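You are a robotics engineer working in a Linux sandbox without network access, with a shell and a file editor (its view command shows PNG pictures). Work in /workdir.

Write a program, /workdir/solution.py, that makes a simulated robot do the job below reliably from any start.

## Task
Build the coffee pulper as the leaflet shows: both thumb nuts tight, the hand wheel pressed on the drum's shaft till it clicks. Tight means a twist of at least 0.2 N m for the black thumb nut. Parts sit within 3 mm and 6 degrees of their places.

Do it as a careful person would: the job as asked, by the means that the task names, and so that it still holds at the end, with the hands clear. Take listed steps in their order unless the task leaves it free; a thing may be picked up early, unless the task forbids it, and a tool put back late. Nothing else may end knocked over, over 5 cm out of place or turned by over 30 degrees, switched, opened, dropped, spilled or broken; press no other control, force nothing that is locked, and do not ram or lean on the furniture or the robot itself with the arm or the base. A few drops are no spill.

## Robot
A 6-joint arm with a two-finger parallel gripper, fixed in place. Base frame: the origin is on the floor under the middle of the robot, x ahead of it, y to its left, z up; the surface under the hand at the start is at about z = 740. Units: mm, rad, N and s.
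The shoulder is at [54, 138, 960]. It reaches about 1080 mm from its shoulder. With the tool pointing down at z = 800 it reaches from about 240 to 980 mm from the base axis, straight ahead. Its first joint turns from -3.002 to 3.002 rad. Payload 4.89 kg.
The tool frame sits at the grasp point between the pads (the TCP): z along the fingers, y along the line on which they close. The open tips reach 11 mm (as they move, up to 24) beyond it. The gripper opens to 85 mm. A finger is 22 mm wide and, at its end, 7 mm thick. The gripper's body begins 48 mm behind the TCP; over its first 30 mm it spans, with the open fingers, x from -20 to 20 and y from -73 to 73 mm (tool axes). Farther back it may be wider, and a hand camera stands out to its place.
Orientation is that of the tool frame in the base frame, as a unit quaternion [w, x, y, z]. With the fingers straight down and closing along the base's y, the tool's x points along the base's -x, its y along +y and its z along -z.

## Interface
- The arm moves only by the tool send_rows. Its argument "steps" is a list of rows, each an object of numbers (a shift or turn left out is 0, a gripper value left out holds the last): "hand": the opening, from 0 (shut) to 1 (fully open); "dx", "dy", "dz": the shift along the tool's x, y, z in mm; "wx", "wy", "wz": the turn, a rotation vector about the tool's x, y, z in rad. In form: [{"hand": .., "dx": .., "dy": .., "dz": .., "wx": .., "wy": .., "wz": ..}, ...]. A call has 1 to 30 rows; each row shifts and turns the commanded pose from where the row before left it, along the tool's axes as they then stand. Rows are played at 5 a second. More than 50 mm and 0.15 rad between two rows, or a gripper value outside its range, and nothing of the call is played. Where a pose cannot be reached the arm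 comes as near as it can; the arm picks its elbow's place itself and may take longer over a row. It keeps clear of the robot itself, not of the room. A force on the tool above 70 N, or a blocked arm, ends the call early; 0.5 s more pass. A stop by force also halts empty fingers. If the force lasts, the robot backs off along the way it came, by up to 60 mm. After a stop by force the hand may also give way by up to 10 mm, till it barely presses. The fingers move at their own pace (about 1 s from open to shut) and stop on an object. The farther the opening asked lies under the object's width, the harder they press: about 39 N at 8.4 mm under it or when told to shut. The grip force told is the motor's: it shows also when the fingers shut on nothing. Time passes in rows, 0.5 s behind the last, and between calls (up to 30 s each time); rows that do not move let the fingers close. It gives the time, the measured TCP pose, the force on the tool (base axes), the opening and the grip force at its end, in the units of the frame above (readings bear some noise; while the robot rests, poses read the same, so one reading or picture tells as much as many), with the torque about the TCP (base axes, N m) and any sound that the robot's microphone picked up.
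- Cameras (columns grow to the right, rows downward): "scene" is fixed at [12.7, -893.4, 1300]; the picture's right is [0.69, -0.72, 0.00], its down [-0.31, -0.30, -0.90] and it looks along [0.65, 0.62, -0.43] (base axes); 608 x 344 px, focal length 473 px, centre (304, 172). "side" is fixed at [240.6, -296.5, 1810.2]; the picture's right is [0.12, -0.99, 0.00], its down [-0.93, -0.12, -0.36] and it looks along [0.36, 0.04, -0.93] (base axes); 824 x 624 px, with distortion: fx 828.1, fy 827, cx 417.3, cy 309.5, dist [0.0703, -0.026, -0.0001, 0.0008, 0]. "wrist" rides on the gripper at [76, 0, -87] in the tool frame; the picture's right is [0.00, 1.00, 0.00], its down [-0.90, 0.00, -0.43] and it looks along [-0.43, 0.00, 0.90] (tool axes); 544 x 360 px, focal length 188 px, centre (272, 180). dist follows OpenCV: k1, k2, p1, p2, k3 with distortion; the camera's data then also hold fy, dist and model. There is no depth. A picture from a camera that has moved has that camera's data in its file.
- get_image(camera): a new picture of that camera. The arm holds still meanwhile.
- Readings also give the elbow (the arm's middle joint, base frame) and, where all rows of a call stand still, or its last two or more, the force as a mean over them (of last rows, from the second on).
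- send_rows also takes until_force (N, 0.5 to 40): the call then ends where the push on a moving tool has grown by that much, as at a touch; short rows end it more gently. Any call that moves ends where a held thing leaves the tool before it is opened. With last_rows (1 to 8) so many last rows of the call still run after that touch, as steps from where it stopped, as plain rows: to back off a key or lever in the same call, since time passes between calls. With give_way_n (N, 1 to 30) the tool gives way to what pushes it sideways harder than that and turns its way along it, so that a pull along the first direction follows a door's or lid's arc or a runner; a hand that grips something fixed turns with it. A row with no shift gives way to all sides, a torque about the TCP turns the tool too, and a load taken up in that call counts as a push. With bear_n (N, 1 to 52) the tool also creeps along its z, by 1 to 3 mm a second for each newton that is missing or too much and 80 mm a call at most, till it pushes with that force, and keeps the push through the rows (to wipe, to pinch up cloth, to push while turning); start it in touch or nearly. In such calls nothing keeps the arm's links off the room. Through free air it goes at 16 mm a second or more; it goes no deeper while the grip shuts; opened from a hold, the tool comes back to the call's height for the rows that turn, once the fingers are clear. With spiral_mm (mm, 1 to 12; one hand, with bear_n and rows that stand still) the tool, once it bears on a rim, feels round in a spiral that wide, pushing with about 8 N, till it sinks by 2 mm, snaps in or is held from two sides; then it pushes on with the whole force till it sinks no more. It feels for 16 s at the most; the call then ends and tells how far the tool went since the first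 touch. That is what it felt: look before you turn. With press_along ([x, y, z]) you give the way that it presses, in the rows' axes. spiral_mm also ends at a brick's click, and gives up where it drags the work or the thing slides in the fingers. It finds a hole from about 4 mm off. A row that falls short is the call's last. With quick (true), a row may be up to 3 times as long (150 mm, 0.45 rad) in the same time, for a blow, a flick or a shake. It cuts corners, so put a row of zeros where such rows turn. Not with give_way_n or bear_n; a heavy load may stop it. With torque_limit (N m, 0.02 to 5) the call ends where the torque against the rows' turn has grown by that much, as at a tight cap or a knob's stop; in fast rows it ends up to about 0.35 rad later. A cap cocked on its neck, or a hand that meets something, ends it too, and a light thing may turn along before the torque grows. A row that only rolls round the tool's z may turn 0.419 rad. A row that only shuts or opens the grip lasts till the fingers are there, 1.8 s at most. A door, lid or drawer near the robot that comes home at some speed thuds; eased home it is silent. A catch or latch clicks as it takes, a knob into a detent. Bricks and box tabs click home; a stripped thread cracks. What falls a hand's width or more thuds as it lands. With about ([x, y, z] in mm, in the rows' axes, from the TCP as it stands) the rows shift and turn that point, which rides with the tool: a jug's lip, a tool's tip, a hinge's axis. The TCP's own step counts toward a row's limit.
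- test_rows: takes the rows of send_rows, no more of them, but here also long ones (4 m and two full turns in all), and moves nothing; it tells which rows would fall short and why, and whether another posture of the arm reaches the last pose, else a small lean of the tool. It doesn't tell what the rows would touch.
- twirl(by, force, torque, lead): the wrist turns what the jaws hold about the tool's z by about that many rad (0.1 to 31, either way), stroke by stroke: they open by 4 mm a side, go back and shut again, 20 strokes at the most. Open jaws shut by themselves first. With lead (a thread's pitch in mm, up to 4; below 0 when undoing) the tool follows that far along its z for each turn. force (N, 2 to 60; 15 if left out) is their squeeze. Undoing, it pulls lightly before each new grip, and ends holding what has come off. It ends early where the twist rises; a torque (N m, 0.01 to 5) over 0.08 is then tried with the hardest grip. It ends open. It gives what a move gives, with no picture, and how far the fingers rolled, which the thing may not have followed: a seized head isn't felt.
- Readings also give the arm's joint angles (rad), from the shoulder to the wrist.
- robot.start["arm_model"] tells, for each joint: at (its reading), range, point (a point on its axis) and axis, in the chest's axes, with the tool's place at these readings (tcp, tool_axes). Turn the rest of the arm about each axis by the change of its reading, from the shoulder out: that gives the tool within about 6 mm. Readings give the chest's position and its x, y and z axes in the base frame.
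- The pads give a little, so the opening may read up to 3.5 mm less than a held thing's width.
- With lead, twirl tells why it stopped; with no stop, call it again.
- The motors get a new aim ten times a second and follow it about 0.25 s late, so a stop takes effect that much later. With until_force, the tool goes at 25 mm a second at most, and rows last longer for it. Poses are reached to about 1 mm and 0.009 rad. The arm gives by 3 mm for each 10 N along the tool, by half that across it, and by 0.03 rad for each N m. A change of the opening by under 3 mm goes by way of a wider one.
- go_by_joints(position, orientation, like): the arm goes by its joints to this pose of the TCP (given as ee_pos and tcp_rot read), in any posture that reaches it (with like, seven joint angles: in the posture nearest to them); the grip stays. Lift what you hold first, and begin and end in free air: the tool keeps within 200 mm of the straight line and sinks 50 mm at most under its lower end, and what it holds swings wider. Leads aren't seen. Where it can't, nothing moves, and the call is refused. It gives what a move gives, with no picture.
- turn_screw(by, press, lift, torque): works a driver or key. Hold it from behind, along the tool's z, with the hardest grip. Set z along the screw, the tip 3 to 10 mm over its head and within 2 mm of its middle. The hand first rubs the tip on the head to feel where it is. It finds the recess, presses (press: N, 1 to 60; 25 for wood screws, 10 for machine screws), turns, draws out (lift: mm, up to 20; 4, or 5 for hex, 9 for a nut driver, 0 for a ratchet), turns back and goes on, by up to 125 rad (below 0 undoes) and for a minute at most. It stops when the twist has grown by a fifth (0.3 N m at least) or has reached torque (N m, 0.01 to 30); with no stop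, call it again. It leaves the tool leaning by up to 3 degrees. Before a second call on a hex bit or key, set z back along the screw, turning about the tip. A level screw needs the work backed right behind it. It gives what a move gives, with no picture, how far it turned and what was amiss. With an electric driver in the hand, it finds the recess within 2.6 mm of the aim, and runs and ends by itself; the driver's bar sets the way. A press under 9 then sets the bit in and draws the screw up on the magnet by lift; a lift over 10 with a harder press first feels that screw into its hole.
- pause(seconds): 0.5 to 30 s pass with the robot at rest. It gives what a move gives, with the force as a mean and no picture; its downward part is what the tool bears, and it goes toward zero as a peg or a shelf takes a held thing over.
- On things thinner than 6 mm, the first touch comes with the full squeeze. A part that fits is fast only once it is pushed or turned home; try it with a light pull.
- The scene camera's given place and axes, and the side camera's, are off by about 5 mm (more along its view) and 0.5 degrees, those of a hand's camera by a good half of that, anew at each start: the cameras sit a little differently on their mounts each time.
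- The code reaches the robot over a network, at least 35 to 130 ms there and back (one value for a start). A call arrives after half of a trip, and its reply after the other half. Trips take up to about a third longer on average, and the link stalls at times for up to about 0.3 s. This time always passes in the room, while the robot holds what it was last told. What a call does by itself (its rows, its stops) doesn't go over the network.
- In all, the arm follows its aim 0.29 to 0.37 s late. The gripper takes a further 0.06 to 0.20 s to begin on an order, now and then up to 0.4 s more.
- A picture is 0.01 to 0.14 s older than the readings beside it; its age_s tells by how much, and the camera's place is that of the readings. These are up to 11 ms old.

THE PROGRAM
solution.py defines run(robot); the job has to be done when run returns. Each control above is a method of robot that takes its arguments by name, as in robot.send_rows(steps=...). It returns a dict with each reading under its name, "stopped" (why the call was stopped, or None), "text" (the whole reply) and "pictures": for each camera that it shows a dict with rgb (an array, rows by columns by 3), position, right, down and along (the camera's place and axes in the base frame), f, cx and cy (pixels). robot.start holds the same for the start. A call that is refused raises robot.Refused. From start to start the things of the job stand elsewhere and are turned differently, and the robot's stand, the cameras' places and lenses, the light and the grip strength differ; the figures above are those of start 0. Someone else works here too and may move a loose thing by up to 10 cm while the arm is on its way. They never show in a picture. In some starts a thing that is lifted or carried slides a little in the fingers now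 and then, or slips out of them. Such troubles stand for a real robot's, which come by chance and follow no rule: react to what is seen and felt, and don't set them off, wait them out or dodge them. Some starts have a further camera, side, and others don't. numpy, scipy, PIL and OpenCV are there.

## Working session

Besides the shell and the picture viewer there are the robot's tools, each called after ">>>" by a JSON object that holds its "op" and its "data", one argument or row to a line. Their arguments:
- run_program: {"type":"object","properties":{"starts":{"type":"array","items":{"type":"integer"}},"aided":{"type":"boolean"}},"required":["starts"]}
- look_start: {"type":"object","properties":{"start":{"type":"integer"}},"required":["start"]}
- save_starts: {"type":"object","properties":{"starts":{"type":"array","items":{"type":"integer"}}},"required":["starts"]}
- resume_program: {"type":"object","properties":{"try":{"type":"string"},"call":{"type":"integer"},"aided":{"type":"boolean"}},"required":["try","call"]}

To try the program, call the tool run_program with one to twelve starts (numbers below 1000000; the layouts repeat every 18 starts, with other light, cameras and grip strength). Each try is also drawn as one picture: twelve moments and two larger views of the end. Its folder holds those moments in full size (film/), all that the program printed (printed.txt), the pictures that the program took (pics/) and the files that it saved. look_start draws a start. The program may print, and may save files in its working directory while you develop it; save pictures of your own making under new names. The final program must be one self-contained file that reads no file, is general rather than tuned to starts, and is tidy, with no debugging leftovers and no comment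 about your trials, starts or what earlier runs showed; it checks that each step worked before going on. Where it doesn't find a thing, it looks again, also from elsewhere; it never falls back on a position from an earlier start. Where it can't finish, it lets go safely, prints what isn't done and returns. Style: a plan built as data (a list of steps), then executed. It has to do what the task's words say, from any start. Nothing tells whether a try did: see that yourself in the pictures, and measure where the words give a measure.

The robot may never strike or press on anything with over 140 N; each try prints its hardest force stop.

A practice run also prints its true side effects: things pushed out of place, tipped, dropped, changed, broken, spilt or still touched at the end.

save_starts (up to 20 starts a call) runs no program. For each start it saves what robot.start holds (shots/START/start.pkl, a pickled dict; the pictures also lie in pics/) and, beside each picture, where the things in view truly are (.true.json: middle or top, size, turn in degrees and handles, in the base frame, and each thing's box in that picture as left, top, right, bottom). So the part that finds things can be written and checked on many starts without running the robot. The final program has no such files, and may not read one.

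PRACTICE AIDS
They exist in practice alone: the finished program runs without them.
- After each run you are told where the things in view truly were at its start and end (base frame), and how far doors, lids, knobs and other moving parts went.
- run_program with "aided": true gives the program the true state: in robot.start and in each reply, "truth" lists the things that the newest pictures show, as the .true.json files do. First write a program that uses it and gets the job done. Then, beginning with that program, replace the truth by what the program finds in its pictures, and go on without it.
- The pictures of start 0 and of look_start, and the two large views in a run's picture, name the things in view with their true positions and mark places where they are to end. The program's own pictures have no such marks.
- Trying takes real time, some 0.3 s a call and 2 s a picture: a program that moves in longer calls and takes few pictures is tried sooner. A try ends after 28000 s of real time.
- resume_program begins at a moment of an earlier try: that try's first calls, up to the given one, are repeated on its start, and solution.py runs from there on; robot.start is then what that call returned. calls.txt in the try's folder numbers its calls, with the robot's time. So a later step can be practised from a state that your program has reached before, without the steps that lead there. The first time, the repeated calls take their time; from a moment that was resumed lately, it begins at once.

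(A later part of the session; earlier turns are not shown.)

```bash
cd /workdir && wc -l src/*.py dev/*.py && cat src/a_geom.py
```

```text
  221 src/a_geom.py
  130 src/b_parts.py
  139 src/c_vision.py
  114 src/d_arm.py
   13 dev/f1.py
   46 dev/f2.py
   84 dev/fit0.py
   23 dev/g1.py
   47 dev/lib0.py
   21 dev/load.py
   13 dev/mont.py
   11 dev/ortho.py
   28 dev/pfit.py
   10 dev/tri.py
   13 dev/truth.py
    7 dev/v.py
   41 dev/x_util.py
  961 total
import itertools
import math
from dataclasses import dataclass, field
from functools import cached_property, lru_cache

import cv2
import numpy as np
from scipy.spatial import ConvexHull
from scipy.spatial.transform import Rotation

# ---------------------------------------------------------------- poses (4 x 4, mm)

X, Y, Z = np.eye(3)
TABLE_Z = 740.0
BOARD_Z = 749.0


def unit(v):
    v = np.asarray(v, float)
    return v / np.maximum(np.linalg.norm(v, axis=-1, keepdims=True), 1e-12)


def pose(at=(0, 0, 0), axes=None):
    T = np.eye(4)
    T[:3, 3] = at
    if axes is not None:
        T[:3, :3] = axes
    return T


def shift(x=0.0, y=0.0, z=0.0):
    return pose((x, y, z))


def spin(vector, about=(0, 0, 0)):
    """The turn by a rotation vector about a point."""
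    R = cv2.Rodrigues(np.asarray(vector, float))[0]
    return pose(about - R @ np.asarray(about, float), R)


def turn(axis, degrees):
    return spin(np.asarray(axis, float) * math.radians(degrees))


def inv(T):
    return pose(-T[:3, :3].T @ T[:3, 3], T[:3, :3].T)


def apply(T, points):
    return np.asarray(points, float) @ T[:3, :3].T + T[:3, 3]


def rotvec(T):
    return Rotation.from_matrix(T[:3, :3]).as_rotvec()


def degrees_between(a, b):
    return math.degrees(math.acos(np.clip(unit(a) @ unit(b), -1, 1)))


def gap(A, B):
    """Distance (mm) and angle (degrees) between two poses."""
    return np.linalg.norm(A[:3, 3] - B[:3, 3]), math.degrees(np.linalg.norm(rotvec(inv(A) @ B)))


def heading(v):
    return math.degrees(math.atan2(v[1], v[0]))


def across(axis):
    """Two unit vectors square to the axis and to each other."""
    u = unit(np.cross(axis, X if abs(axis[0]) < 0.9 else Y))
    return u, np.cross(axis, u)


def circle(centre, axis, radius, count):
    u, v = across(axis)
    a = (np.arange(count)[:, None] + 0.5) * 2 * np.pi / count
    return centre + radius * (np.cos(a) * u + np.sin(a) * v), np.cos(a) * v - np.sin(a) * u


# ---------------------------------------------------------------- shapes

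class Piece:
    """A convex body. A round one also has its axis: (end, other end, radius)."""

    def __init__(self, corners, axis=None):
        self.corners = np.asarray(corners, float)
        self.planes = np.unique(ConvexHull(self.corners).equations.round(5) + 0.0, axis=0)
        self.axis = axis

    def edges(self, step):
        """Points and directions along each edge."""
        if self.axis:
            a, b, radius = self.axis
            return [circle(end, unit(b - a), radius, max(10, int(6.3 * radius / step))) for end in (a, b)]
        on = np.abs(self.corners @ self.planes[:, :3].T + self.planes[:, 3]) < 0.01
        lines = []
        for i, j in itertools.combinations(range(len(on)), 2):
            if (on[i] & on[j]).sum() >= 2:
                a, b = self.corners[[i, j]]
                count = int(np.linalg.norm(b - a) / step)
                if count:
                    share = (np.arange(count)[:, None] + 0.5) / count
                    lines.append((a + share * (b - a), np.tile(unit(b - a), (count, 1))))
        return lines


def box(xs, ys, zs):
    return Piece(list(itertools.product(xs, ys, zs)))


def rod(a, b, radius):
    a, b = np.array(a, float), np.array(b, float)
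    return Piece(np.vstack([circle(end, unit(b - a), radius, 16)[0] for end in (a, b)]), (a, b, radius))


def post(x, y, zs, radius):
    return rod((x, y, zs[0]), (x, y, zs[1]), radius)


def prism(xs, section):
    """A body with a convex (y, z) section, between two values of x."""
    return Piece([(x, y, z) for x in xs for y, z in section])


class Shape:
    """A union of convex pieces.

    Plain pieces hide and collide, but show no edges; rings (centre, axis, radius) are further edges, as of holes.
    """

    def __init__(self, pieces, plain=(), rings=(), step=3.1):
        self.drawn, self.pieces, self.rings, self.step = pieces, [*pieces, *plain], rings, step
        self.planes = np.vstack([p.planes for p in self.pieces])
        self.first = np.cumsum([0] + [len(p.planes) for p in self.pieces[:-1]])
        self.corners = np.vstack([p.corners for p in self.pieces])
        self.low, self.high = self.corners.min(0), self.corners.max(0)
        self.middle = (self.low + self.high) / 2
        self.radius = np.linalg.norm(self.corners - self.middle, axis=1).max()

    @cached_property
    def edges(self):
        """Points and directions along the edges that a picture can show."""
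        lines = []
        for piece in self.drawn:
            for points, along in piece.edges(self.step):
                real = self.depth(points) > -0.3 if piece.axis else self.is_crease(points, along)
                lines.append(np.hstack([points, along])[real])
        for centre, axis, radius in self.rings:
            lines.append(np.hstack(circle(np.array(centre, float), axis, radius, max(10, int(6.3 * radius / self.step)))))
        return np.hsplit(np.vstack(lines), 2)

    @cached_property
    def skin(self):
        """The points with which the shape first touches another."""
        points = [self.corners]
        for piece in self.pieces:
            if piece.axis:
                a, b, radius = piece.axis
                count = 2 + int(np.linalg.norm(b - a) / max(self.step, radius / 3))
                points += [circle(c, unit(b - a), radius, 16)[0] for c in np.linspace(a, b, count)]
            else:
                points += [line for line, _ in piece.edges(self.step)]
        return np.vstack(points)

    @cached_property
    def core(self):
        """Points spread through the body."""
        points = np.random.default_rng(0).uniform(self.low, self.high, (4000, 3))
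        return points[self.depth(points) < -0.6][:60]

    def depth(self, points):
        """How far each point lies outside the shape (at least); negative inside."""
        return np.maximum.reduceat(points @ self.planes[:, :3].T + self.planes[:, 3], self.first, axis=1).min(1)

    def least_depth(self, points, limit):
        near = points[np.all((points > self.low - limit) & (points < self.high + limit), axis=1)]
        return min(limit, self.depth(near).min()) if len(near) else limit

    def is_crease(self, points, along):
        probes = points[:, None] + circle(np.zeros(3), along[0], 0.3, 24)[0]
        inside = (self.depth(probes.reshape(-1, 3)) < 0).reshape(len(points), 24).sum(1)
        return (inside % 12) != 0

    def hides(self, points, eye):
        """Whether the shape lies between each point and the eye (one place, or one for each point)."""
        start = points @ self.planes[:, :3].T + self.planes[:, 3] + 0.05
        rate = (eye - points) @ self.planes[:, :3].T
        cross = -start / np.where(np.abs(rate) < 1e-9, 1e-9, rate)
        enter = np.maximum.reduceat(np.where(rate < -1e-9, cross, 0), self.first, axis=1)
        leave = np.minimum.reduceat(np.where(rate < -1e-9, 1, cross), self.first, axis=1)
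        return (np.minimum(leave, 1) > np.maximum(enter, 0) + 1e-4).any(1)

    def outline(self, eye):
        """Points and directions of the edges and the round sides that are seen from the eye."""
        points, along = ([part] for part in self.edges)
        for a, b, radius in (piece.axis for piece in self.drawn if piece.axis):
            axis = unit(b - a)
            out = eye - a - axis * (axis @ (eye - a))
            far = np.linalg.norm(out)
            if far > 1.5 * radius:
                count = max(1, int(np.linalg.norm(b - a) / self.step))
                line = a + (np.arange(count)[:, None] + 0.5) / count * (b - a)
                side = np.cross(axis, out) * math.sqrt(1 - (radius / far) ** 2)
                points += [line + radius / far * (out * radius / far + s * side) for s in (1, -1)]
                along += [np.tile(axis, (count, 1))] * 2
        points, along = np.vstack(points), np.vstack(along)
        seen = ~self.hides(points, eye)
        return points[seen], along[seen]


def clearance(shape, T, other, U, limit=20.0):
    """The distance between two shapes at their poses, up to a limit; negative where they overlap."""
    M = inv(U) @ T
    middle = apply(M, shape.middle)
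    if np.linalg.norm(middle - np.clip(middle, other.low, other.high)) > shape.radius + limit:
        return limit
    return shape.least_depth(apply(inv(M), other.skin), other.least_depth(apply(M, shape.skin), limit))
```

```bash
cd /workdir && cat src/b_parts.py
```

```text
# ---------------------------------------------------------------- the gripper and the kit

PAD_HALF = 11.0
PAD_LENGTH = 37.0


def tip_reach(width):
    """How far the finger tips reach beyond the TCP at an opening."""
    return math.sqrt(57 ** 2 - (width / 2 - 6) ** 2) - 32.8


@lru_cache(maxsize=None)
def gripper(width):
    """The gripper and its camera in the tool frame, at an opening in whole mm."""
    h, t = width / 2, tip_reach(width)
    elbow = (63 + width / 8, -64 - width / 3.4)
    sections = [(PAD_HALF, [(h, t), (h + 7.5, t), (h + 7.5, t - PAD_LENGTH), (h, t - PAD_LENGTH)]),
                (7.5, [(h + 7, t - 6), (h + 13, t - 8), (h + 14, t - 45), (h + 7, t - 45)]),
                (14, [(h + 1, t - 44), (h + 14, t - 38), (h + 31, t - 48), (h + 31, t - 60), (h + 1, t - 58)]),
                (19.5, [(h + 1, t - 47), (h + 13, t - 47), (19, -88), (7, -88)]),
                (17, [(h + 20, t - 52), (h + 31, t - 50), elbow, (elbow[0] - 4, elbow[1] - 12), (30, -97), (25, -85)])]
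    fingers = [prism((-x, x), [(side * y, z) for y, z in section]) for x, section in sections for side in (1, -1)]
    body = [box((-20, 20), (-30, 30), (-82, -48)), post(0, 0, (-190, -78), 39),
            box((-62, -30), (-22, 22), (-114, -68)), box((30, 99), (-17, 17), (-118, -83))]
    return Shape(fingers + body, step=5.0)


@dataclass
class Pinch:
    """A place where the pads can hold a part: a patch (half sizes across and along the approach) on either side."""
    centre: tuple
    closing: np.ndarray
    approach: np.ndarray
    width: float
    patch: tuple
    leans: range
    cost: float = 0.0


@dataclass(eq=False)
class Kind:
    """What is known of a kind of thing.

    tint: middle and spread of its log(red / green), log(blue / green) and log brightness, against the table's wood.
    downs: the directions that can point down when it rests, the usual one first.
    twins: the turns that leave it looking the same; a round thing has its axis along z.
    """
    name: str
    shape: Shape
    tint: tuple
    downs: tuple = (-Z,)
    twins: tuple = (np.eye(4),)
    round: bool = False
    pinches: tuple = ()


def frame_shape():
    pieces = [box((-84, 84), (-88, 52), (0, 9)), box((-60, 60), (34, 48), (9, 104)), box((-60, 60), (-48, -30), (9, 32)),
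              box((-28.5, 28.5), (-88, -84.3), (9, 16))]
    for s in (1, -1):
        wall = (60 * s, 74 * s)
        pieces += [box(wall, (-48, -6.7), (9, 80)), box(wall, (6.7, 48), (9, 80)), box(wall, (-6.7, 6.7), (9, 68)),
                   post(67 * s, 22, (80, 104), 3), post(67 * s, -22, (80, 89), 2.6), post(28 * s, 41, (104, 118), 3.8),
                   box((53 * s, 60 * s), (-48, -45), (32, 80)), box((53 * s, 60 * s), (-34, -30), (32, 80)),
                   box((28.5 * s, 32.5 * s), (-88, -48), (9, 16))]
    return Shape(pieces, step=4.1)


def plate_shape():
    bands = [box((-59, 59), (-5, 5), zs) for zs in ((0, 6), (20, 72))]
    return Shape(bands + [box(xs, (-5, 5), (6, 20)) for xs in ((-59, -21), (-7, 7), (21, 59))])


def chute_shape():
    slabs = [((-25, 25), 6.6, 26), ((25, 28), 20.6, 40), ((-28, -25), 20.6, 40)]
    return Shape([prism(xs, [(-17, 0), (17, 0), (-17, low), (17, high)]) for xs, low, high in slabs], step=2.6)


def hopper_shape():
    def corner(right, back, top, inset):
        return ((56 if top else 40) - inset) * (1 if right else -1), 28.5 - inset if back else (-60 if top else -39) + inset, 58 * top

    ring = [(0, 0), (1, 0), (1, 1), (0, 1)]
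    walls = [Piece([corner(*c, top, inset) for c in (ring[k], ring[k - 1]) for top in (0, 1) for inset in (0, 2)]) for k in range(4)]
    return Shape(walls + [box((-53, 53), (-21, -9), (47, 58)), box((-40, 40), (27.5, 49), (0, 4.7))],
                 rings=[((x, 41, 4.7), Z, 4.3) for x in (-28, 28)], step=4.1)


def wheel_shape():
    angles = np.linspace(0, 2 * np.pi, 17)
    rim = [Piece([(r * np.cos(a), r * np.sin(a), z) for r in (40.9, 49.9) for a in angles[k:k + 2] for z in (0.05, 9.95)]) for k in range(16)]
    return Shape([post(0, 0, (0, 20), 13), post(43, 0, (10, 53), 9), box((-41, 41), (-4, 4), (2, 7)), box((-4, 4), (-41, 41), (2, 7))],
                 rim, [((0, 0, z), Z, r) for z in (0, 10) for r in (40, 50)] + [((0, 0, z), Z, 6.3) for z in (0, 20)], step=4.1)


def rolls(step):
    return tuple(turn(Z, degrees) for degrees in range(0, 360, step))


NARROW, WIDE, AROUND = range(-30, 31, 15), range(-60, 61, 15), range(-180, 180, 15)
HALF_TURN = rolls(180)

BOARD = Kind("board", Shape([box((-120, 120), (-130, 130), (0, 9))], step=8.1), (0, 0.1, 0, 0.1, 0, 0.5), twins=HALF_TURN)
LEAFLET = Kind("leaflet", Shape([prism((-210, 210), [(0, 2), (114, 265), (116, 264), (2, 1)])],
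                                [prism((-209, 209), [(2, 0), (114, 260), (190, 0)])], step=10.1), (0, 0.1, 0, 0.1, 0, 0.5))
FRAME = Kind("frame", frame_shape(), (0, 0.1, 0, 0.1, 0, 0.5))
DRUM = Kind("drum", Shape([post(0, 0, zs, r) for zs, r in (((-58, 58), 28), ((-70, -58), 6), ((58, 76), 6), ((76, 86), 9.5), ((86, 106), 6))], step=4.1),
            (0, 0.1, 0, 0.1, 0, 0.5), (Y,), rolls(10), True,
            (Pinch((0, 0, 0), X, Y, 56, (50, 0), NARROW),))
CAP = Kind("cap", Shape([box((-7, 7), (-32, 32), (0, 12))], rings=[((0, y, z), Z, 3.4) for y in (-22, 22) for z in (0, 12)], step=2.1),
           (0, 0.1, 0, 0.1, 0, 0.5), (-Z, X), HALF_TURN + tuple(spin(np.pi * axis, (0, 0, 6)) for axis in (X, Y)), False,
           (Pinch((0, 0, 6), Y, -Z, 64, (7, 6), range(-90, 91, 15)), Pinch((0, 0, 6), X, -Z, 14, (26, 6), WIDE),
            Pinch((0, 0, 6), Z, X, 12, (26, 7), WIDE)))
NUT = Kind("nut", Shape([post(0, 0, (0, 12), 7), post(0, 0, (12, 24), 13)], rings=[((0, 0, z), Z, 3.2) for z in (0, 24)], step=2.1),
           (0, 0.1, 0, 0.1, 0, 0.5), (-Z, Z, Y), rolls(15), True,
           (Pinch((0, 0, 18), X, -Z, 26, (0, 6), AROUND), Pinch((0, 0, 6), X, Z, 14, (0, 6), WIDE, 0.5)))
PLATE = Kind("plate", plate_shape(), (0, 0.1, 0, 0.1, 0, 0.5), (-Z, Y, X, Z), HALF_TURN, False,
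             (Pinch((0, 0, 36), Y, -Z, 10, (59, 36), AROUND), Pinch((0, 0, 36), Z, Y, 72, (59, 5), WIDE, 1)))
CHUTE = Kind("chute", chute_shape(), (0, 0.1, 0, 0.1, 0, 0.5), (-Z, Y, X, -X, unit((0, -19.4, 34))), pinches=(
    Pinch((0, 0, 14), X, -Z, 56, (16, 14), AROUND), Pinch((0, 0, 11), Y, X, 34, (11, 28), AROUND, 1)))
HOPPER = Kind("hopper", hopper_shape(), (0, 0.1, 0, 0.1, 0, 0.5),
              (-Z, Z, unit((58, 0, -16)), unit((-58, 0, -16)), unit((0, -58, -21)), unit((0, 53.3, 20.5))), pinches=(
                  Pinch((0, -15, 52.5), Y, -Z, 12, (45, 5.5), WIDE), Pinch((0, 27.5, 29), Y, -Z, 2, (38, 29), AROUND, 2),
                  Pinch((0, 40, 2.4), Z, -Y, 4.7, (38, 9), WIDE, 2)))
WHEEL = Kind("wheel", wheel_shape(), (0, 0.1, 0, 0.1, 0, 0.5), (-Z, unit((-43, 0, 101))), pinches=(
    *(Pinch((0, 0, 14), S[:3, 1], -Z, 26, (0, 6), WIDE if k % 2 == 0 else NARROW) for k, S in enumerate(rolls(45)[:4])),
    *(Pinch((43, 0, 34), S[:3, 1], -Z, 18, (0, 12), range(-65, 66, 10)) for S in rolls(45)[:4]),
    *(Pinch(apply(S, (45, 0, 5)), Z, -S[:3, 0], 10, (10, 5), NARROW) for S in rolls(30)[2:-1])))
```

```bash
cd /workdir && cat src/c_vision.py src/d_arm.py
```

```text
# ---------------------------------------------------------------- pictures

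GAMMA = 1.5


def sample(image, uv, how=cv2.INTER_LINEAR):
    return cv2.remap(image, uv.astype(np.float32), None, how)


class Picture:
    """A picture of the hand's camera, with the gripper masked out."""

    def __init__(self, data, tool, width, mount):
        self.rgb = np.ascontiguousarray(data["rgb"], np.uint8)
        axes = Rotation.from_matrix(np.stack([data["right"], data["down"], data["along"]], 1)).as_matrix()
        self.camera, self.tool = pose(data["position"], axes), tool
        self.f, self.centre = data["f"], np.array([data["cx"], data["cy"]]) - 0.5
        self.size = np.array(self.rgb.shape[1::-1])
        hand = np.zeros(self.rgb.shape[:2], np.uint8)
        for piece in gripper(round(min(width, FULL_OPEN))).pieces[:-3]:
            Q = apply(inv(self.camera @ mount) @ tool, piece.corners)
            cv2.fillConvexPoly(hand, cv2.convexHull(self.project(Q[Q[:, 2] > 5]).round().astype(np.int32)), 1)
        self.free = 1 - cv2.dilate(hand, np.ones((9, 9), np.uint8))
        self.free[:3] = self.free[-3:] = self.free[:, :3] = self.free[:, -3:] = 0

    def project(self, Q):
        return Q[..., :2] / np.maximum(Q[..., 2:], 1) * self.f + self.centre

    def shows(self, Q):
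        """Whether points (in the camera's frame) fall on the open part of the picture."""
        u, v = np.clip(self.project(Q).round(), 0, self.size - 1).astype(int).T
        return (self.free[v, u] > 0) & (Q[:, 2] > 20)

    @cached_property
    def slopes(self):
        """The change of each colour along the columns and along the rows."""
        light = cv2.GaussianBlur((self.rgb.astype(np.float32) / 255) ** GAMMA, (0, 0), 0.6)
        gain = 255 / 32 / GAMMA * (cv2.GaussianBlur(light, (0, 0), 1.5) + 0.005) ** (1 / GAMMA - 1)
        return cv2.Scharr(light, -1, 1, 0) * gain, cv2.Scharr(light, -1, 0, 1) * gain

    @cached_property
    def colours(self):
        """log(red / green), log(blue / green) and log brightness of each pixel."""
        r, g, b = cv2.split(np.log(cv2.GaussianBlur(self.rgb.astype(np.float32), (0, 0), 0.7) + 8))
        return cv2.merge([r - g, b - g, (r + g + b) / 3])

    def edge_offsets(self, uv, normals, reach):
        """For each point: how far along its normal the likeliest edge lies (pixels), and how clear it is (0 to 1)."""
        steps = np.arange(-2 * reach - 1, 2 * reach + 1.01, 0.5)
        du, dv = (sample(slope, uv[:, None] + steps[:, None] * normals[:, None], cv2.INTER_CUBIC) for slope in self.slopes)
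        nu, nv = normals.T.astype(np.float32)[:, :, None, None]
        athwart, lengthwise = np.linalg.norm(du * nu + dv * nv, axis=2), np.linalg.norm(dv * nu - du * nv, axis=2)
        a, b, c = athwart[:, :-2], athwart[:, 1:-1], athwart[:, 2:]
        offsets = steps[1:-1] + 0.25 * (a - c) / np.minimum(a - 2 * b + c, -1e-6)
        strength = np.maximum(b - 1.5 * lengthwise[:, 1:-1], 0) ** 2
        strength = strength / (strength + 25) * ((b >= a) & (b > c))
        best = np.arange(len(uv)), (strength * np.exp(-0.5 * (offsets / reach) ** 2)).argmax(1)
        return np.where(strength[best] > 0, offsets[best], 0), strength[best]


@dataclass(eq=False)
class Thing:
    kind: Kind
    pose: np.ndarray
    score: float = 0.0

    @property
    def middle(self):
        return apply(self.pose, self.kind.shape.middle)


# How far a fit may stray from its first guess: three shifts (mm), then three turns (degrees).
LOOSE = (10, 10, 5, 8, 8, 15)
LEVEL = (10, 10, 0.01, 0.01, 0.01, 15)
HELD = (2, 0.3, 2, 0.4, 3, 0.4)
MOUNT = (3, 3, 3, 0.3, 0.3, 0.3)


def stiffness(spread):
    return 1 / np.array([*spread[:3], *np.radians(spread[3:])]) ** 2


class Vision:
    """Finds things in pictures. mount is the camera's true pose in its given one."""

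    def __init__(self):
        self.mount = np.eye(4)
        self.wood = np.zeros(2)

    def seen_edges(self, thing, picture, others):
        """The points and directions of a thing's edges that the picture can show, in the thing's frame."""
        camera = picture.camera @ self.mount
        eye = camera[:3, 3]
        points, along = thing.kind.shape.outline(apply(inv(thing.pose), eye))
        keep = picture.shows(apply(inv(camera) @ thing.pose, points))
        keep &= np.linalg.norm(np.cross(unit(apply(thing.pose, points) - eye), along @ thing.pose[:3, :3].T), axis=1) > 0.25
        for other in others:
            apart = np.linalg.norm(np.cross(other.middle - eye, unit(thing.middle - eye)))
            if keep.any() and apart < thing.kind.shape.radius + other.kind.shape.radius:
                M = inv(other.pose)
                keep[keep] = ~other.kind.shape.hides(apply(M @ thing.pose, points[keep] + 0.6 * thing.pose[2, :3]), apply(M, eye))
        return points[keep], along[keep]

    def fit(self, thing, pictures, others=(), spread=LOOSE, reaches=(4, 3, 2, 1.5, 1), pivot=None, calibrate=False):
        """The thing moved so that its edges lie on those of the pictures. Its score is the share that is borne out.

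        spread counts along the axes of the pivot, by default the base's axes at the thing's middle.
        """
        pivot = pose(thing.middle) if pivot is None else pivot
        prior = np.concatenate([stiffness(spread), stiffness(MOUNT) * (3 if calibrate else 1e9)])
        state = np.concatenate([np.zeros(6), self.mount[:3, 3], rotvec(self.mount)]) if calibrate else np.zeros(12)
        found = Thing(thing.kind, thing.pose)
        for count, reach in enumerate(reaches):
            if count % 3 == 0:
                seen = [(picture, *self.seen_edges(found, picture, others)) for picture in pictures]
            H, b, borne = np.diag(prior), -prior * state, 0.0
            for picture, points, along in seen:
                if len(points) == 0:
                    continue
                camera = picture.camera @ self.mount
                M = inv(camera) @ found.pose
                Q, D = apply(M, points), along @ M[:3, :3].T
                normals = unit(D[:, :2] - Q[:, :2] / Q[:, 2:] * D[:, 2:])[:, ::-1] * (-1, 1)
                offsets, strength = picture.edge_offsets(picture.project(Q), normals, reach)
                slope = np.hstack([normals, -(normals * Q[:, :2]).sum(1, keepdims=True) / Q[:, 2:]]) * picture.f / Q[:, 2:]
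                N = inv(pivot) @ camera
                pull = slope @ N[:3, :3].T
                J = np.hstack([pull, np.cross(apply(N, Q) - state[:3], pull), -slope, -np.cross(Q, slope)])
                weight = strength / (1 + (offsets / (0.4 * reach)) ** 2)
                H, b = H + J.T @ (J * weight[:, None]), b + J.T @ (weight * offsets)
                borne += strength @ np.exp(-0.5 * (offsets / 0.7) ** 2)
            state += np.linalg.solve(H, b)
            found.pose = pivot @ pose(state[:3]) @ spin(state[3:6]) @ inv(pivot) @ thing.pose
            found.score = borne / (sum(len(points) for _, points, _ in seen) + 15)
            if calibrate:
                self.mount = pose(state[6:9]) @ spin(state[9:])
        return found




# ---------------------------------------------------------------- the arm

DOWN = pose(axes=np.diag([-1.0, 1.0, -1.0]))
FULL_OPEN = 85.0


class Kinematics:
    """The arm with its elbow up: three parallel joints between a base joint and two wrist joints."""

    def __init__(self, start):
        model = start["arm_model"]
        p, axis = np.array(model["point"]), np.array(model["axis"])
        self.base = pose(start["chest position"], np.array(start["chest axes"]).T) @ pose(p[0])
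        self.upper = np.linalg.norm(np.cross(p[3] - p[1], axis[1]))
        self.fore = np.linalg.norm(np.cross(p[4] - p[3], axis[1]))
        self.aside = (p[5] - p[0]) @ axis[1]
        self.ahead = (p[5] - p[6]) @ axis[5]
        self.hand = (model["tcp"] - p[5]) @ axis[6]
        self.low, self.high = np.delete(model["range"], 2, axis=0).T + np.array([[1], [-1]]) * 0.16
        self.low[4], self.high[4] = 0.3, math.pi - 0.3

    def joints(self, T):
        """The joint angles for a tool pose, or None if it is out of reach."""
        T = inv(self.base) @ T
        wrist = T[:3, 3] - self.hand * T[:3, 2]
        far = math.hypot(*wrist[:2])
        if far < self.aside + 120:
            return None
        q1 = math.atan2(wrist[1], wrist[0]) - math.asin(self.aside / far)
        M = spin(-q1 * Z) @ T @ DOWN
        pitch = math.atan2(M[0, 2], M[2, 2])
        out = math.sqrt(far ** 2 - self.aside ** 2) - self.ahead * math.cos(pitch)
        up = wrist[2] + self.ahead * math.sin(pitch)
        bend = (out ** 2 + up ** 2 - self.upper ** 2 - self.fore ** 2) / (2 * self.upper * self.fore)
        if abs(bend) > 1:
            return None
        q3 = math.acos(bend)
        q2 = math.atan2(out, up) - math.atan2(self.fore * math.sin(q3), self.upper + self.fore * bend)
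        q = np.array([q1, q2, q3, q2 + q3 - pitch, math.acos(-np.clip(M[1, 2], -1, 1)), -math.atan2(M[1, 0], M[1, 1])])
        return q if np.all(q > self.low) and np.all(q < self.high) else None

    def chain(self, q):
        """The tool pose for joint angles, and the points: elbow, forearm's end, first and second wrist joint."""
        plane = self.base @ spin(q[0] * Z)
        elbow = self.upper * np.array([math.sin(q[1]), 0, math.cos(q[1])])
        end = elbow + self.fore * np.array([math.sin(q[1] + q[2]), 0, math.cos(q[1] + q[2])])
        first = plane @ pose(end + self.aside * Y) @ spin((q[1] + q[2] - q[3]) * Y)
        second = first @ shift(x=self.ahead) @ spin((math.pi / 2 - q[4]) * X) @ spin(-q[5] * Z)
        points = np.vstack([apply(plane, [elbow, end]), first[:3, 3], second[:3, 3]])
        return second @ DOWN @ shift(z=self.hand), points


def blend(A, B, count):
    """Poses on the straight way from A to B, without A."""
    w = rotvec(inv(A) @ B)
    return [pose(A[:3, 3] + s * (B - A)[:3, 3], (A @ spin(s * w))[:3, :3]) for s in np.arange(1, count + 1) / count]


class Arm:
    """Moves the tool, and keeps the commanded pose (aim) beside the measured one (at)."""

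    def __init__(self, robot):
        self.robot = robot
        self.kin = Kinematics(robot.start)
        self.opening = FULL_OPEN
        self.read(robot.start)
        self.aim = self.at

    def read(self, reply):
        w, x, y, z = reply["tcp_rot"]
        self.reply = reply
        self.at = pose(reply["ee_pos"], Rotation.from_quat([x, y, z, w]).as_matrix())
        self.force = np.array(reply["force"])
        self.width = reply["grip_width"]

    def follow(self, path, **options):
        """Plays a list of poses as rows. Returns why the arm stopped, or None."""
        for first in range(0, len(path), 30):
            rows = []
            for T in path[first:first + 30]:
                step = inv(self.aim) @ T
                values = [*step[:3, 3], *rotvec(step), self.opening / FULL_OPEN]
                rows.append(dict(zip(("dx", "dy", "dz", "wx", "wy", "wz", "hand"), map(float, values))))
                self.aim = T
            self.read(self.robot.send_rows(steps=rows, **options))
            off, angle = gap(self.aim, self.at)
            if self.reply["stopped"] or "bear_n" in options or "give_way_n" in options or off > 8 or angle > 4:
                self.aim = self.at
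            if self.reply["stopped"]:
                return self.reply["stopped"]
        return None

    def line(self, T, step=40.0, **options):
        far, angle = gap(self.aim, T)
        return self.follow(blend(self.aim, T, max(1, math.ceil(far / step), math.ceil(angle / 8))), **options)

    def sweep(self, A, B):
        """The poses from A to B when all joints move evenly, or None if either is out of reach."""
        qa, qb = self.kin.joints(A), self.kin.joints(B)
        if qa is None or qb is None:
            return None
        count = 1
        while True:
            path = [A] + [self.kin.chain(qa + s * (qb - qa))[0] for s in np.arange(1, count) / count] + [B]
            over = max(np.max(np.divide(gap(a, b), (45, 8))) for a, b in zip(path, path[1:]))
            if over <= 1 and np.abs(qb - qa).max() < 0.2 * count:
                return path[1:]
            count = max(count + 1, math.ceil(count * over))

    def grip(self, opening):
        self.opening = float(np.clip(opening, 0, FULL_OPEN))
        return self.follow([self.aim] * 2)
```

```bash
cd /workdir && cat dev/load.py dev/g1.py dev/x_util.py; cat solution.py | head -80
```

```text
import sys,time,glob,pickle,json,os; sys.path.insert(0,'/workdir/dev'); from mont import mont
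exec(''.join(open(f).read() for f in sorted(glob.glob('/workdir/src/*.py'))))
TRUTH={int(k):v for k,v in json.load(open('/workdir/dev/truth.json')).items()}
def pic(f,E=np.eye(4)):
    d=pickle.load(open(f,'rb')); return Picture(d['pic'],d['at'],d['width'],E)
def survey_pics(layout): return [pic(f) for f in sorted(glob.glob(f'/workdir/runs/01[12]_start{layout+18}/s?.pkl'))]

KINDS=dict(frame=FRAME,drum=DRUM,cap=CAP,nut=NUT,plate=PLATE,chute=CHUTE,hopper=HOPPER,wheel=WHEEL,board=BOARD,leaflet=LEAFLET)
def true_thing(t):
    k=KINDS[t['name'].split()[-1]]; R=turn(Z,t['yaw']); c=np.array(t['centre'],float)
    if k is DRUM: R=R@turn(X,-90)@turn(Y,180)
    if k is NUT: R=R@turn(X,t['tilt'])
    if k is BOARD: c[2]=744.5
    if k is LEAFLET: c[2]=872.5
    return Thing(k,pose(c)@R@pose(-k.shape.middle))
def draw(v,p,things,others=(),scale=2):
    im=cv2.resize(p.rgb,None,fx=scale,fy=scale,interpolation=cv2.INTER_CUBIC)
    for t in things:
        P,A=v.seen_edges(t,p,[o for o in list(things)+list(others) if o is not t])
        for uv in p.project(apply(inv(p.camera@v.mount)@t.pose,P)): cv2.circle(im,tuple(((uv+0.5)*scale*16-8).astype(int)),10,(0,255,0),-1,cv2.LINE_AA,4)
    return im
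exec(open('/workdir/dev/load.py').read())
out={}; stats={}
for L in range(18):
    ps=survey_pics(L); v=Vision(); th=[true_thing(t) for t in TRUTH[L]]
    i=[t.kind for t in th].index(FRAME); th[i]=v.fit(th[i],ps,spread=LEVEL,calibrate=True,reaches=(4,3,2,2,1.5,1,1))
    line=f'{L} E{v.mount[:3,3].round(1)} '
    for i,t in enumerate(th):
        tilt=TRUTH[L][i]['tilt']%90
        f=v.fit(t,ps,[o for o in th if o is not t],LOOSE if tilt else LEVEL); line+=f'{t.kind.name[:2]} {np.linalg.norm(f.middle-t.middle):.0f}/{f.score:.2f} '; th[i]=f
    print(line); out[L]=(v.mount,[(t.kind.name,t.pose) for t in th])
    c=np.vstack([p.colours[p.free>0][::11] for p in ps]); w=c[(c[:,0]>0.05)&(c[:,0]<0.45)&(c[:,1]<-0.12)&(c[:,1]>-0.7)]; wood=np.median(w,0)
    stats.setdefault('wood',[]).append(np.c_[w[::20],np.full(len(w[::20]),L)])
    for p in ps:
        ref=np.array([*wood[:2],np.median(p.colours[p.free>0][::11,2])]); C=p.camera@v.mount
        for t in th:
            P=apply(t.pose,t.kind.shape.core if t.kind is not LEAFLET else np.random.uniform((-200,0,0),(200,0,1),(60,3))@np.array([[1,0,0],[0,0,0],[0,114,264]])); k=p.shows(apply(inv(C),P))
            for o in th:
                if o is not t: k&=~o.kind.shape.hides(apply(inv(o.pose),P),apply(inv(o.pose),C[:3,3]))
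            if k.sum()>20:
                x=sample(p.colours,p.project(apply(inv(C),P[k]))[None])[0]-ref; stats.setdefault(t.kind.name,[]).append(np.c_[x,np.full(len(x),L)])
pickle.dump(out,open('/workdir/dev/gt.pkl','wb'))
stats={k:np.vstack(s) for k,s in stats.items()}; pickle.dump(stats,open('/tmp/stats.pkl','wb'))
for k,s in stats.items(): print(k,[np.percentile(s[:,j],[10,50,90]).round(2).tolist() for j in range(3)])

import pickle
def tool(p,yaw,lean=0,roll=0): return pose(p)@turn(Z,yaw)@turn(Y,-lean)@turn(X,roll)@DOWN
def go(a,T,z=None):
    pts=[T] if z is None else [pose([*a.aim[:2,3],max(z,a.aim[2,3])],a.aim[:3,:3]),pose([*T[:2,3],max(z,T[2,3])],T[:3,:3]),T]
    if any(a.kin.joints(P) is None for P in pts): print('unreachable',T[:3,3]); return False
    path=[];A=a.aim
    for P in pts:
        if max(gap(A,P))>0.01: path+=a.sweep(A,P)
        A=P
    s=a.follow(path+[T])
    if s: print('STOP',s)
    return True
def snap(a,name,cam='wrist'):
    r=a.robot.get_image(camera=cam); pic=r['pictures'][cam]
    pickle.dump(dict(pic=pic,at=a.at,width=a.width,truth=r.get('truth')),open(f'{name}.pkl','wb'))
    return r
def view(target,yaw,lean,dist,off=0):
    T=tool([0,0,0],yaw,lean); d=T[:3,:3]@turn(Y,-25.5+off)[:3,2]
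    T[:3,3]=np.array(target)-d*dist-T[:3,:3]@[76,0,-87]
    return T
def tipz(w): return -32.8+math.sqrt(57**2-(w/2-6)**2)
def grasp(pt,closing,approach,depth,w):
    y=unit(closing);z=unit(approach); return pose(np.array(pt)+z*(depth-tipz(w)),np.stack([np.cross(y,z),y,z],1))
def log(a,n,T=None):
    r=a.reply; e='' if T is None else f'{(inv(T)@a.at)[:3,3].round(1)} {np.degrees(rotvec(inv(T)@a.at)).round(1)}'
    print(f"{n} t={r['t']} {e} F={r['force']} M={r['moment']} w={r['grip_width']} g={r['grasp_force']}",(r['stopped'] or '')[:60],{k:v for k,v in r.items() if k not in ('stopped','text','t','ee_pos','tcp_rot','force','moment','grip_width','grasp_force','joint angles','elbow','chest position','chest axes','truth','pictures') and 'joints allow' not in k and 'stopped in' not in k} or '')
def settle(a,T,tol=0.45,n=5):
    a.follow([T,T])
    for i in range(n):
        e=T[:3,3]-a.at[:3,3]
        if np.linalg.norm(e[:2])<tol: break
        a.follow([pose(e*0.7)@a.aim]*2)
def pick(a,name,T,w,op=12):
    a.opening=min(85,w+op); go(a,shift(z=40)@T,900); snap(a,name+'_pre'); a.line(shift(z=12)@T,10); settle(a,shift(z=12)@T,0.8); a.line(shift(z=-12)@a.aim,3,until_force=10); log(a,name+' down',T)
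    a.grip(0); log(a,name+' grip',T); at=a.at; a.line(shift(z=40)@T,10); log(a,name+' lift'); snap(a,name+'_held'); return at
def place(a,name,T,h,w,d=Z,force=8,z=910,rel=5):
    H=pose(d*h)@T; go(a,pose(d*15)@H,z); a.line(H,5); settle(a,H); log(a,name+' hover',T); snap(a,name+'_hover')
    a.line(pose(-d*(h+3))@a.aim,2,until_force=force); log(a,name+' in',T); snap(a,name+'_in')
    if rel: a.grip(w+rel); log(a,name+' open',T)
F=shift(557.85,-184.6,740)@turn(Z,36.43)
import itertools
import math
from dataclasses import dataclass, field

import cv2
import numpy as np
from scipy.spatial import ConvexHull
from scipy.spatial.transform import Rotation

# ---------------------------------------------------------------- poses (4 x 4, mm)

X, Y, Z = np.eye(3)
TABLE_Z = 740.0
BOARD_Z = 749.0


def unit(v):
    v = np.asarray(v, float)
    return v / np.maximum(np.linalg.norm(v, axis=-1, keepdims=True), 1e-12)


def pose(at=(0, 0, 0), axes=None):
    T = np.eye(4)
    T[:3, 3] = at
    if axes is not None:
        T[:3, :3] = axes
    return T


def shift(x=0.0, y=0.0, z=0.0):
    return pose((x, y, z))


def spin(vector, about=(0, 0, 0)):
    """The turn by a rotation vector about a point."""
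    R = cv2.Rodrigues(np.asarray(vector, float))[0]
    return pose(about - R @ np.asarray(about, float), R)


def turn(axis, degrees):
    return spin(np.asarray(axis, float) * math.radians(degrees))


def inv(T):
    return pose(-T[:3, :3].T @ T[:3, 3], T[:3, :3].T)


def apply(T, points):
    return np.asarray(points, float) @ T[:3, :3].T + T[:3, 3]


def rotvec(T):
    return Rotation.from_matrix(T[:3, :3]).as_rotvec()


def degrees_between(a, b):
    return math.degrees(math.acos(np.clip(unit(a) @ unit(b), -1, 1)))


def gap(A, B):
    """Distance (mm) and angle (degrees) between two poses."""
    return np.linalg.norm(A[:3, 3] - B[:3, 3]), math.degrees(np.linalg.norm(rotvec(inv(A) @ B)))


def heading(v):
    return math.degrees(math.atan2(v[1], v[0]))


def across(axis):
    """Two unit vectors square to the axis and to each other."""
    u = unit(np.cross(axis, X if abs(axis[0]) < 0.9 else Y))
    return u, np.cross(axis, u)


def circle(centre, axis, radius, count):
    u, v = across(axis)
    a = (np.arange(count)[:, None] + 0.5) * 2 * np.pi / count
    return centre + radius * (np.cos(a) * u + np.sin(a) * v), np.cos(a) * v - np.sin(a) * u
```

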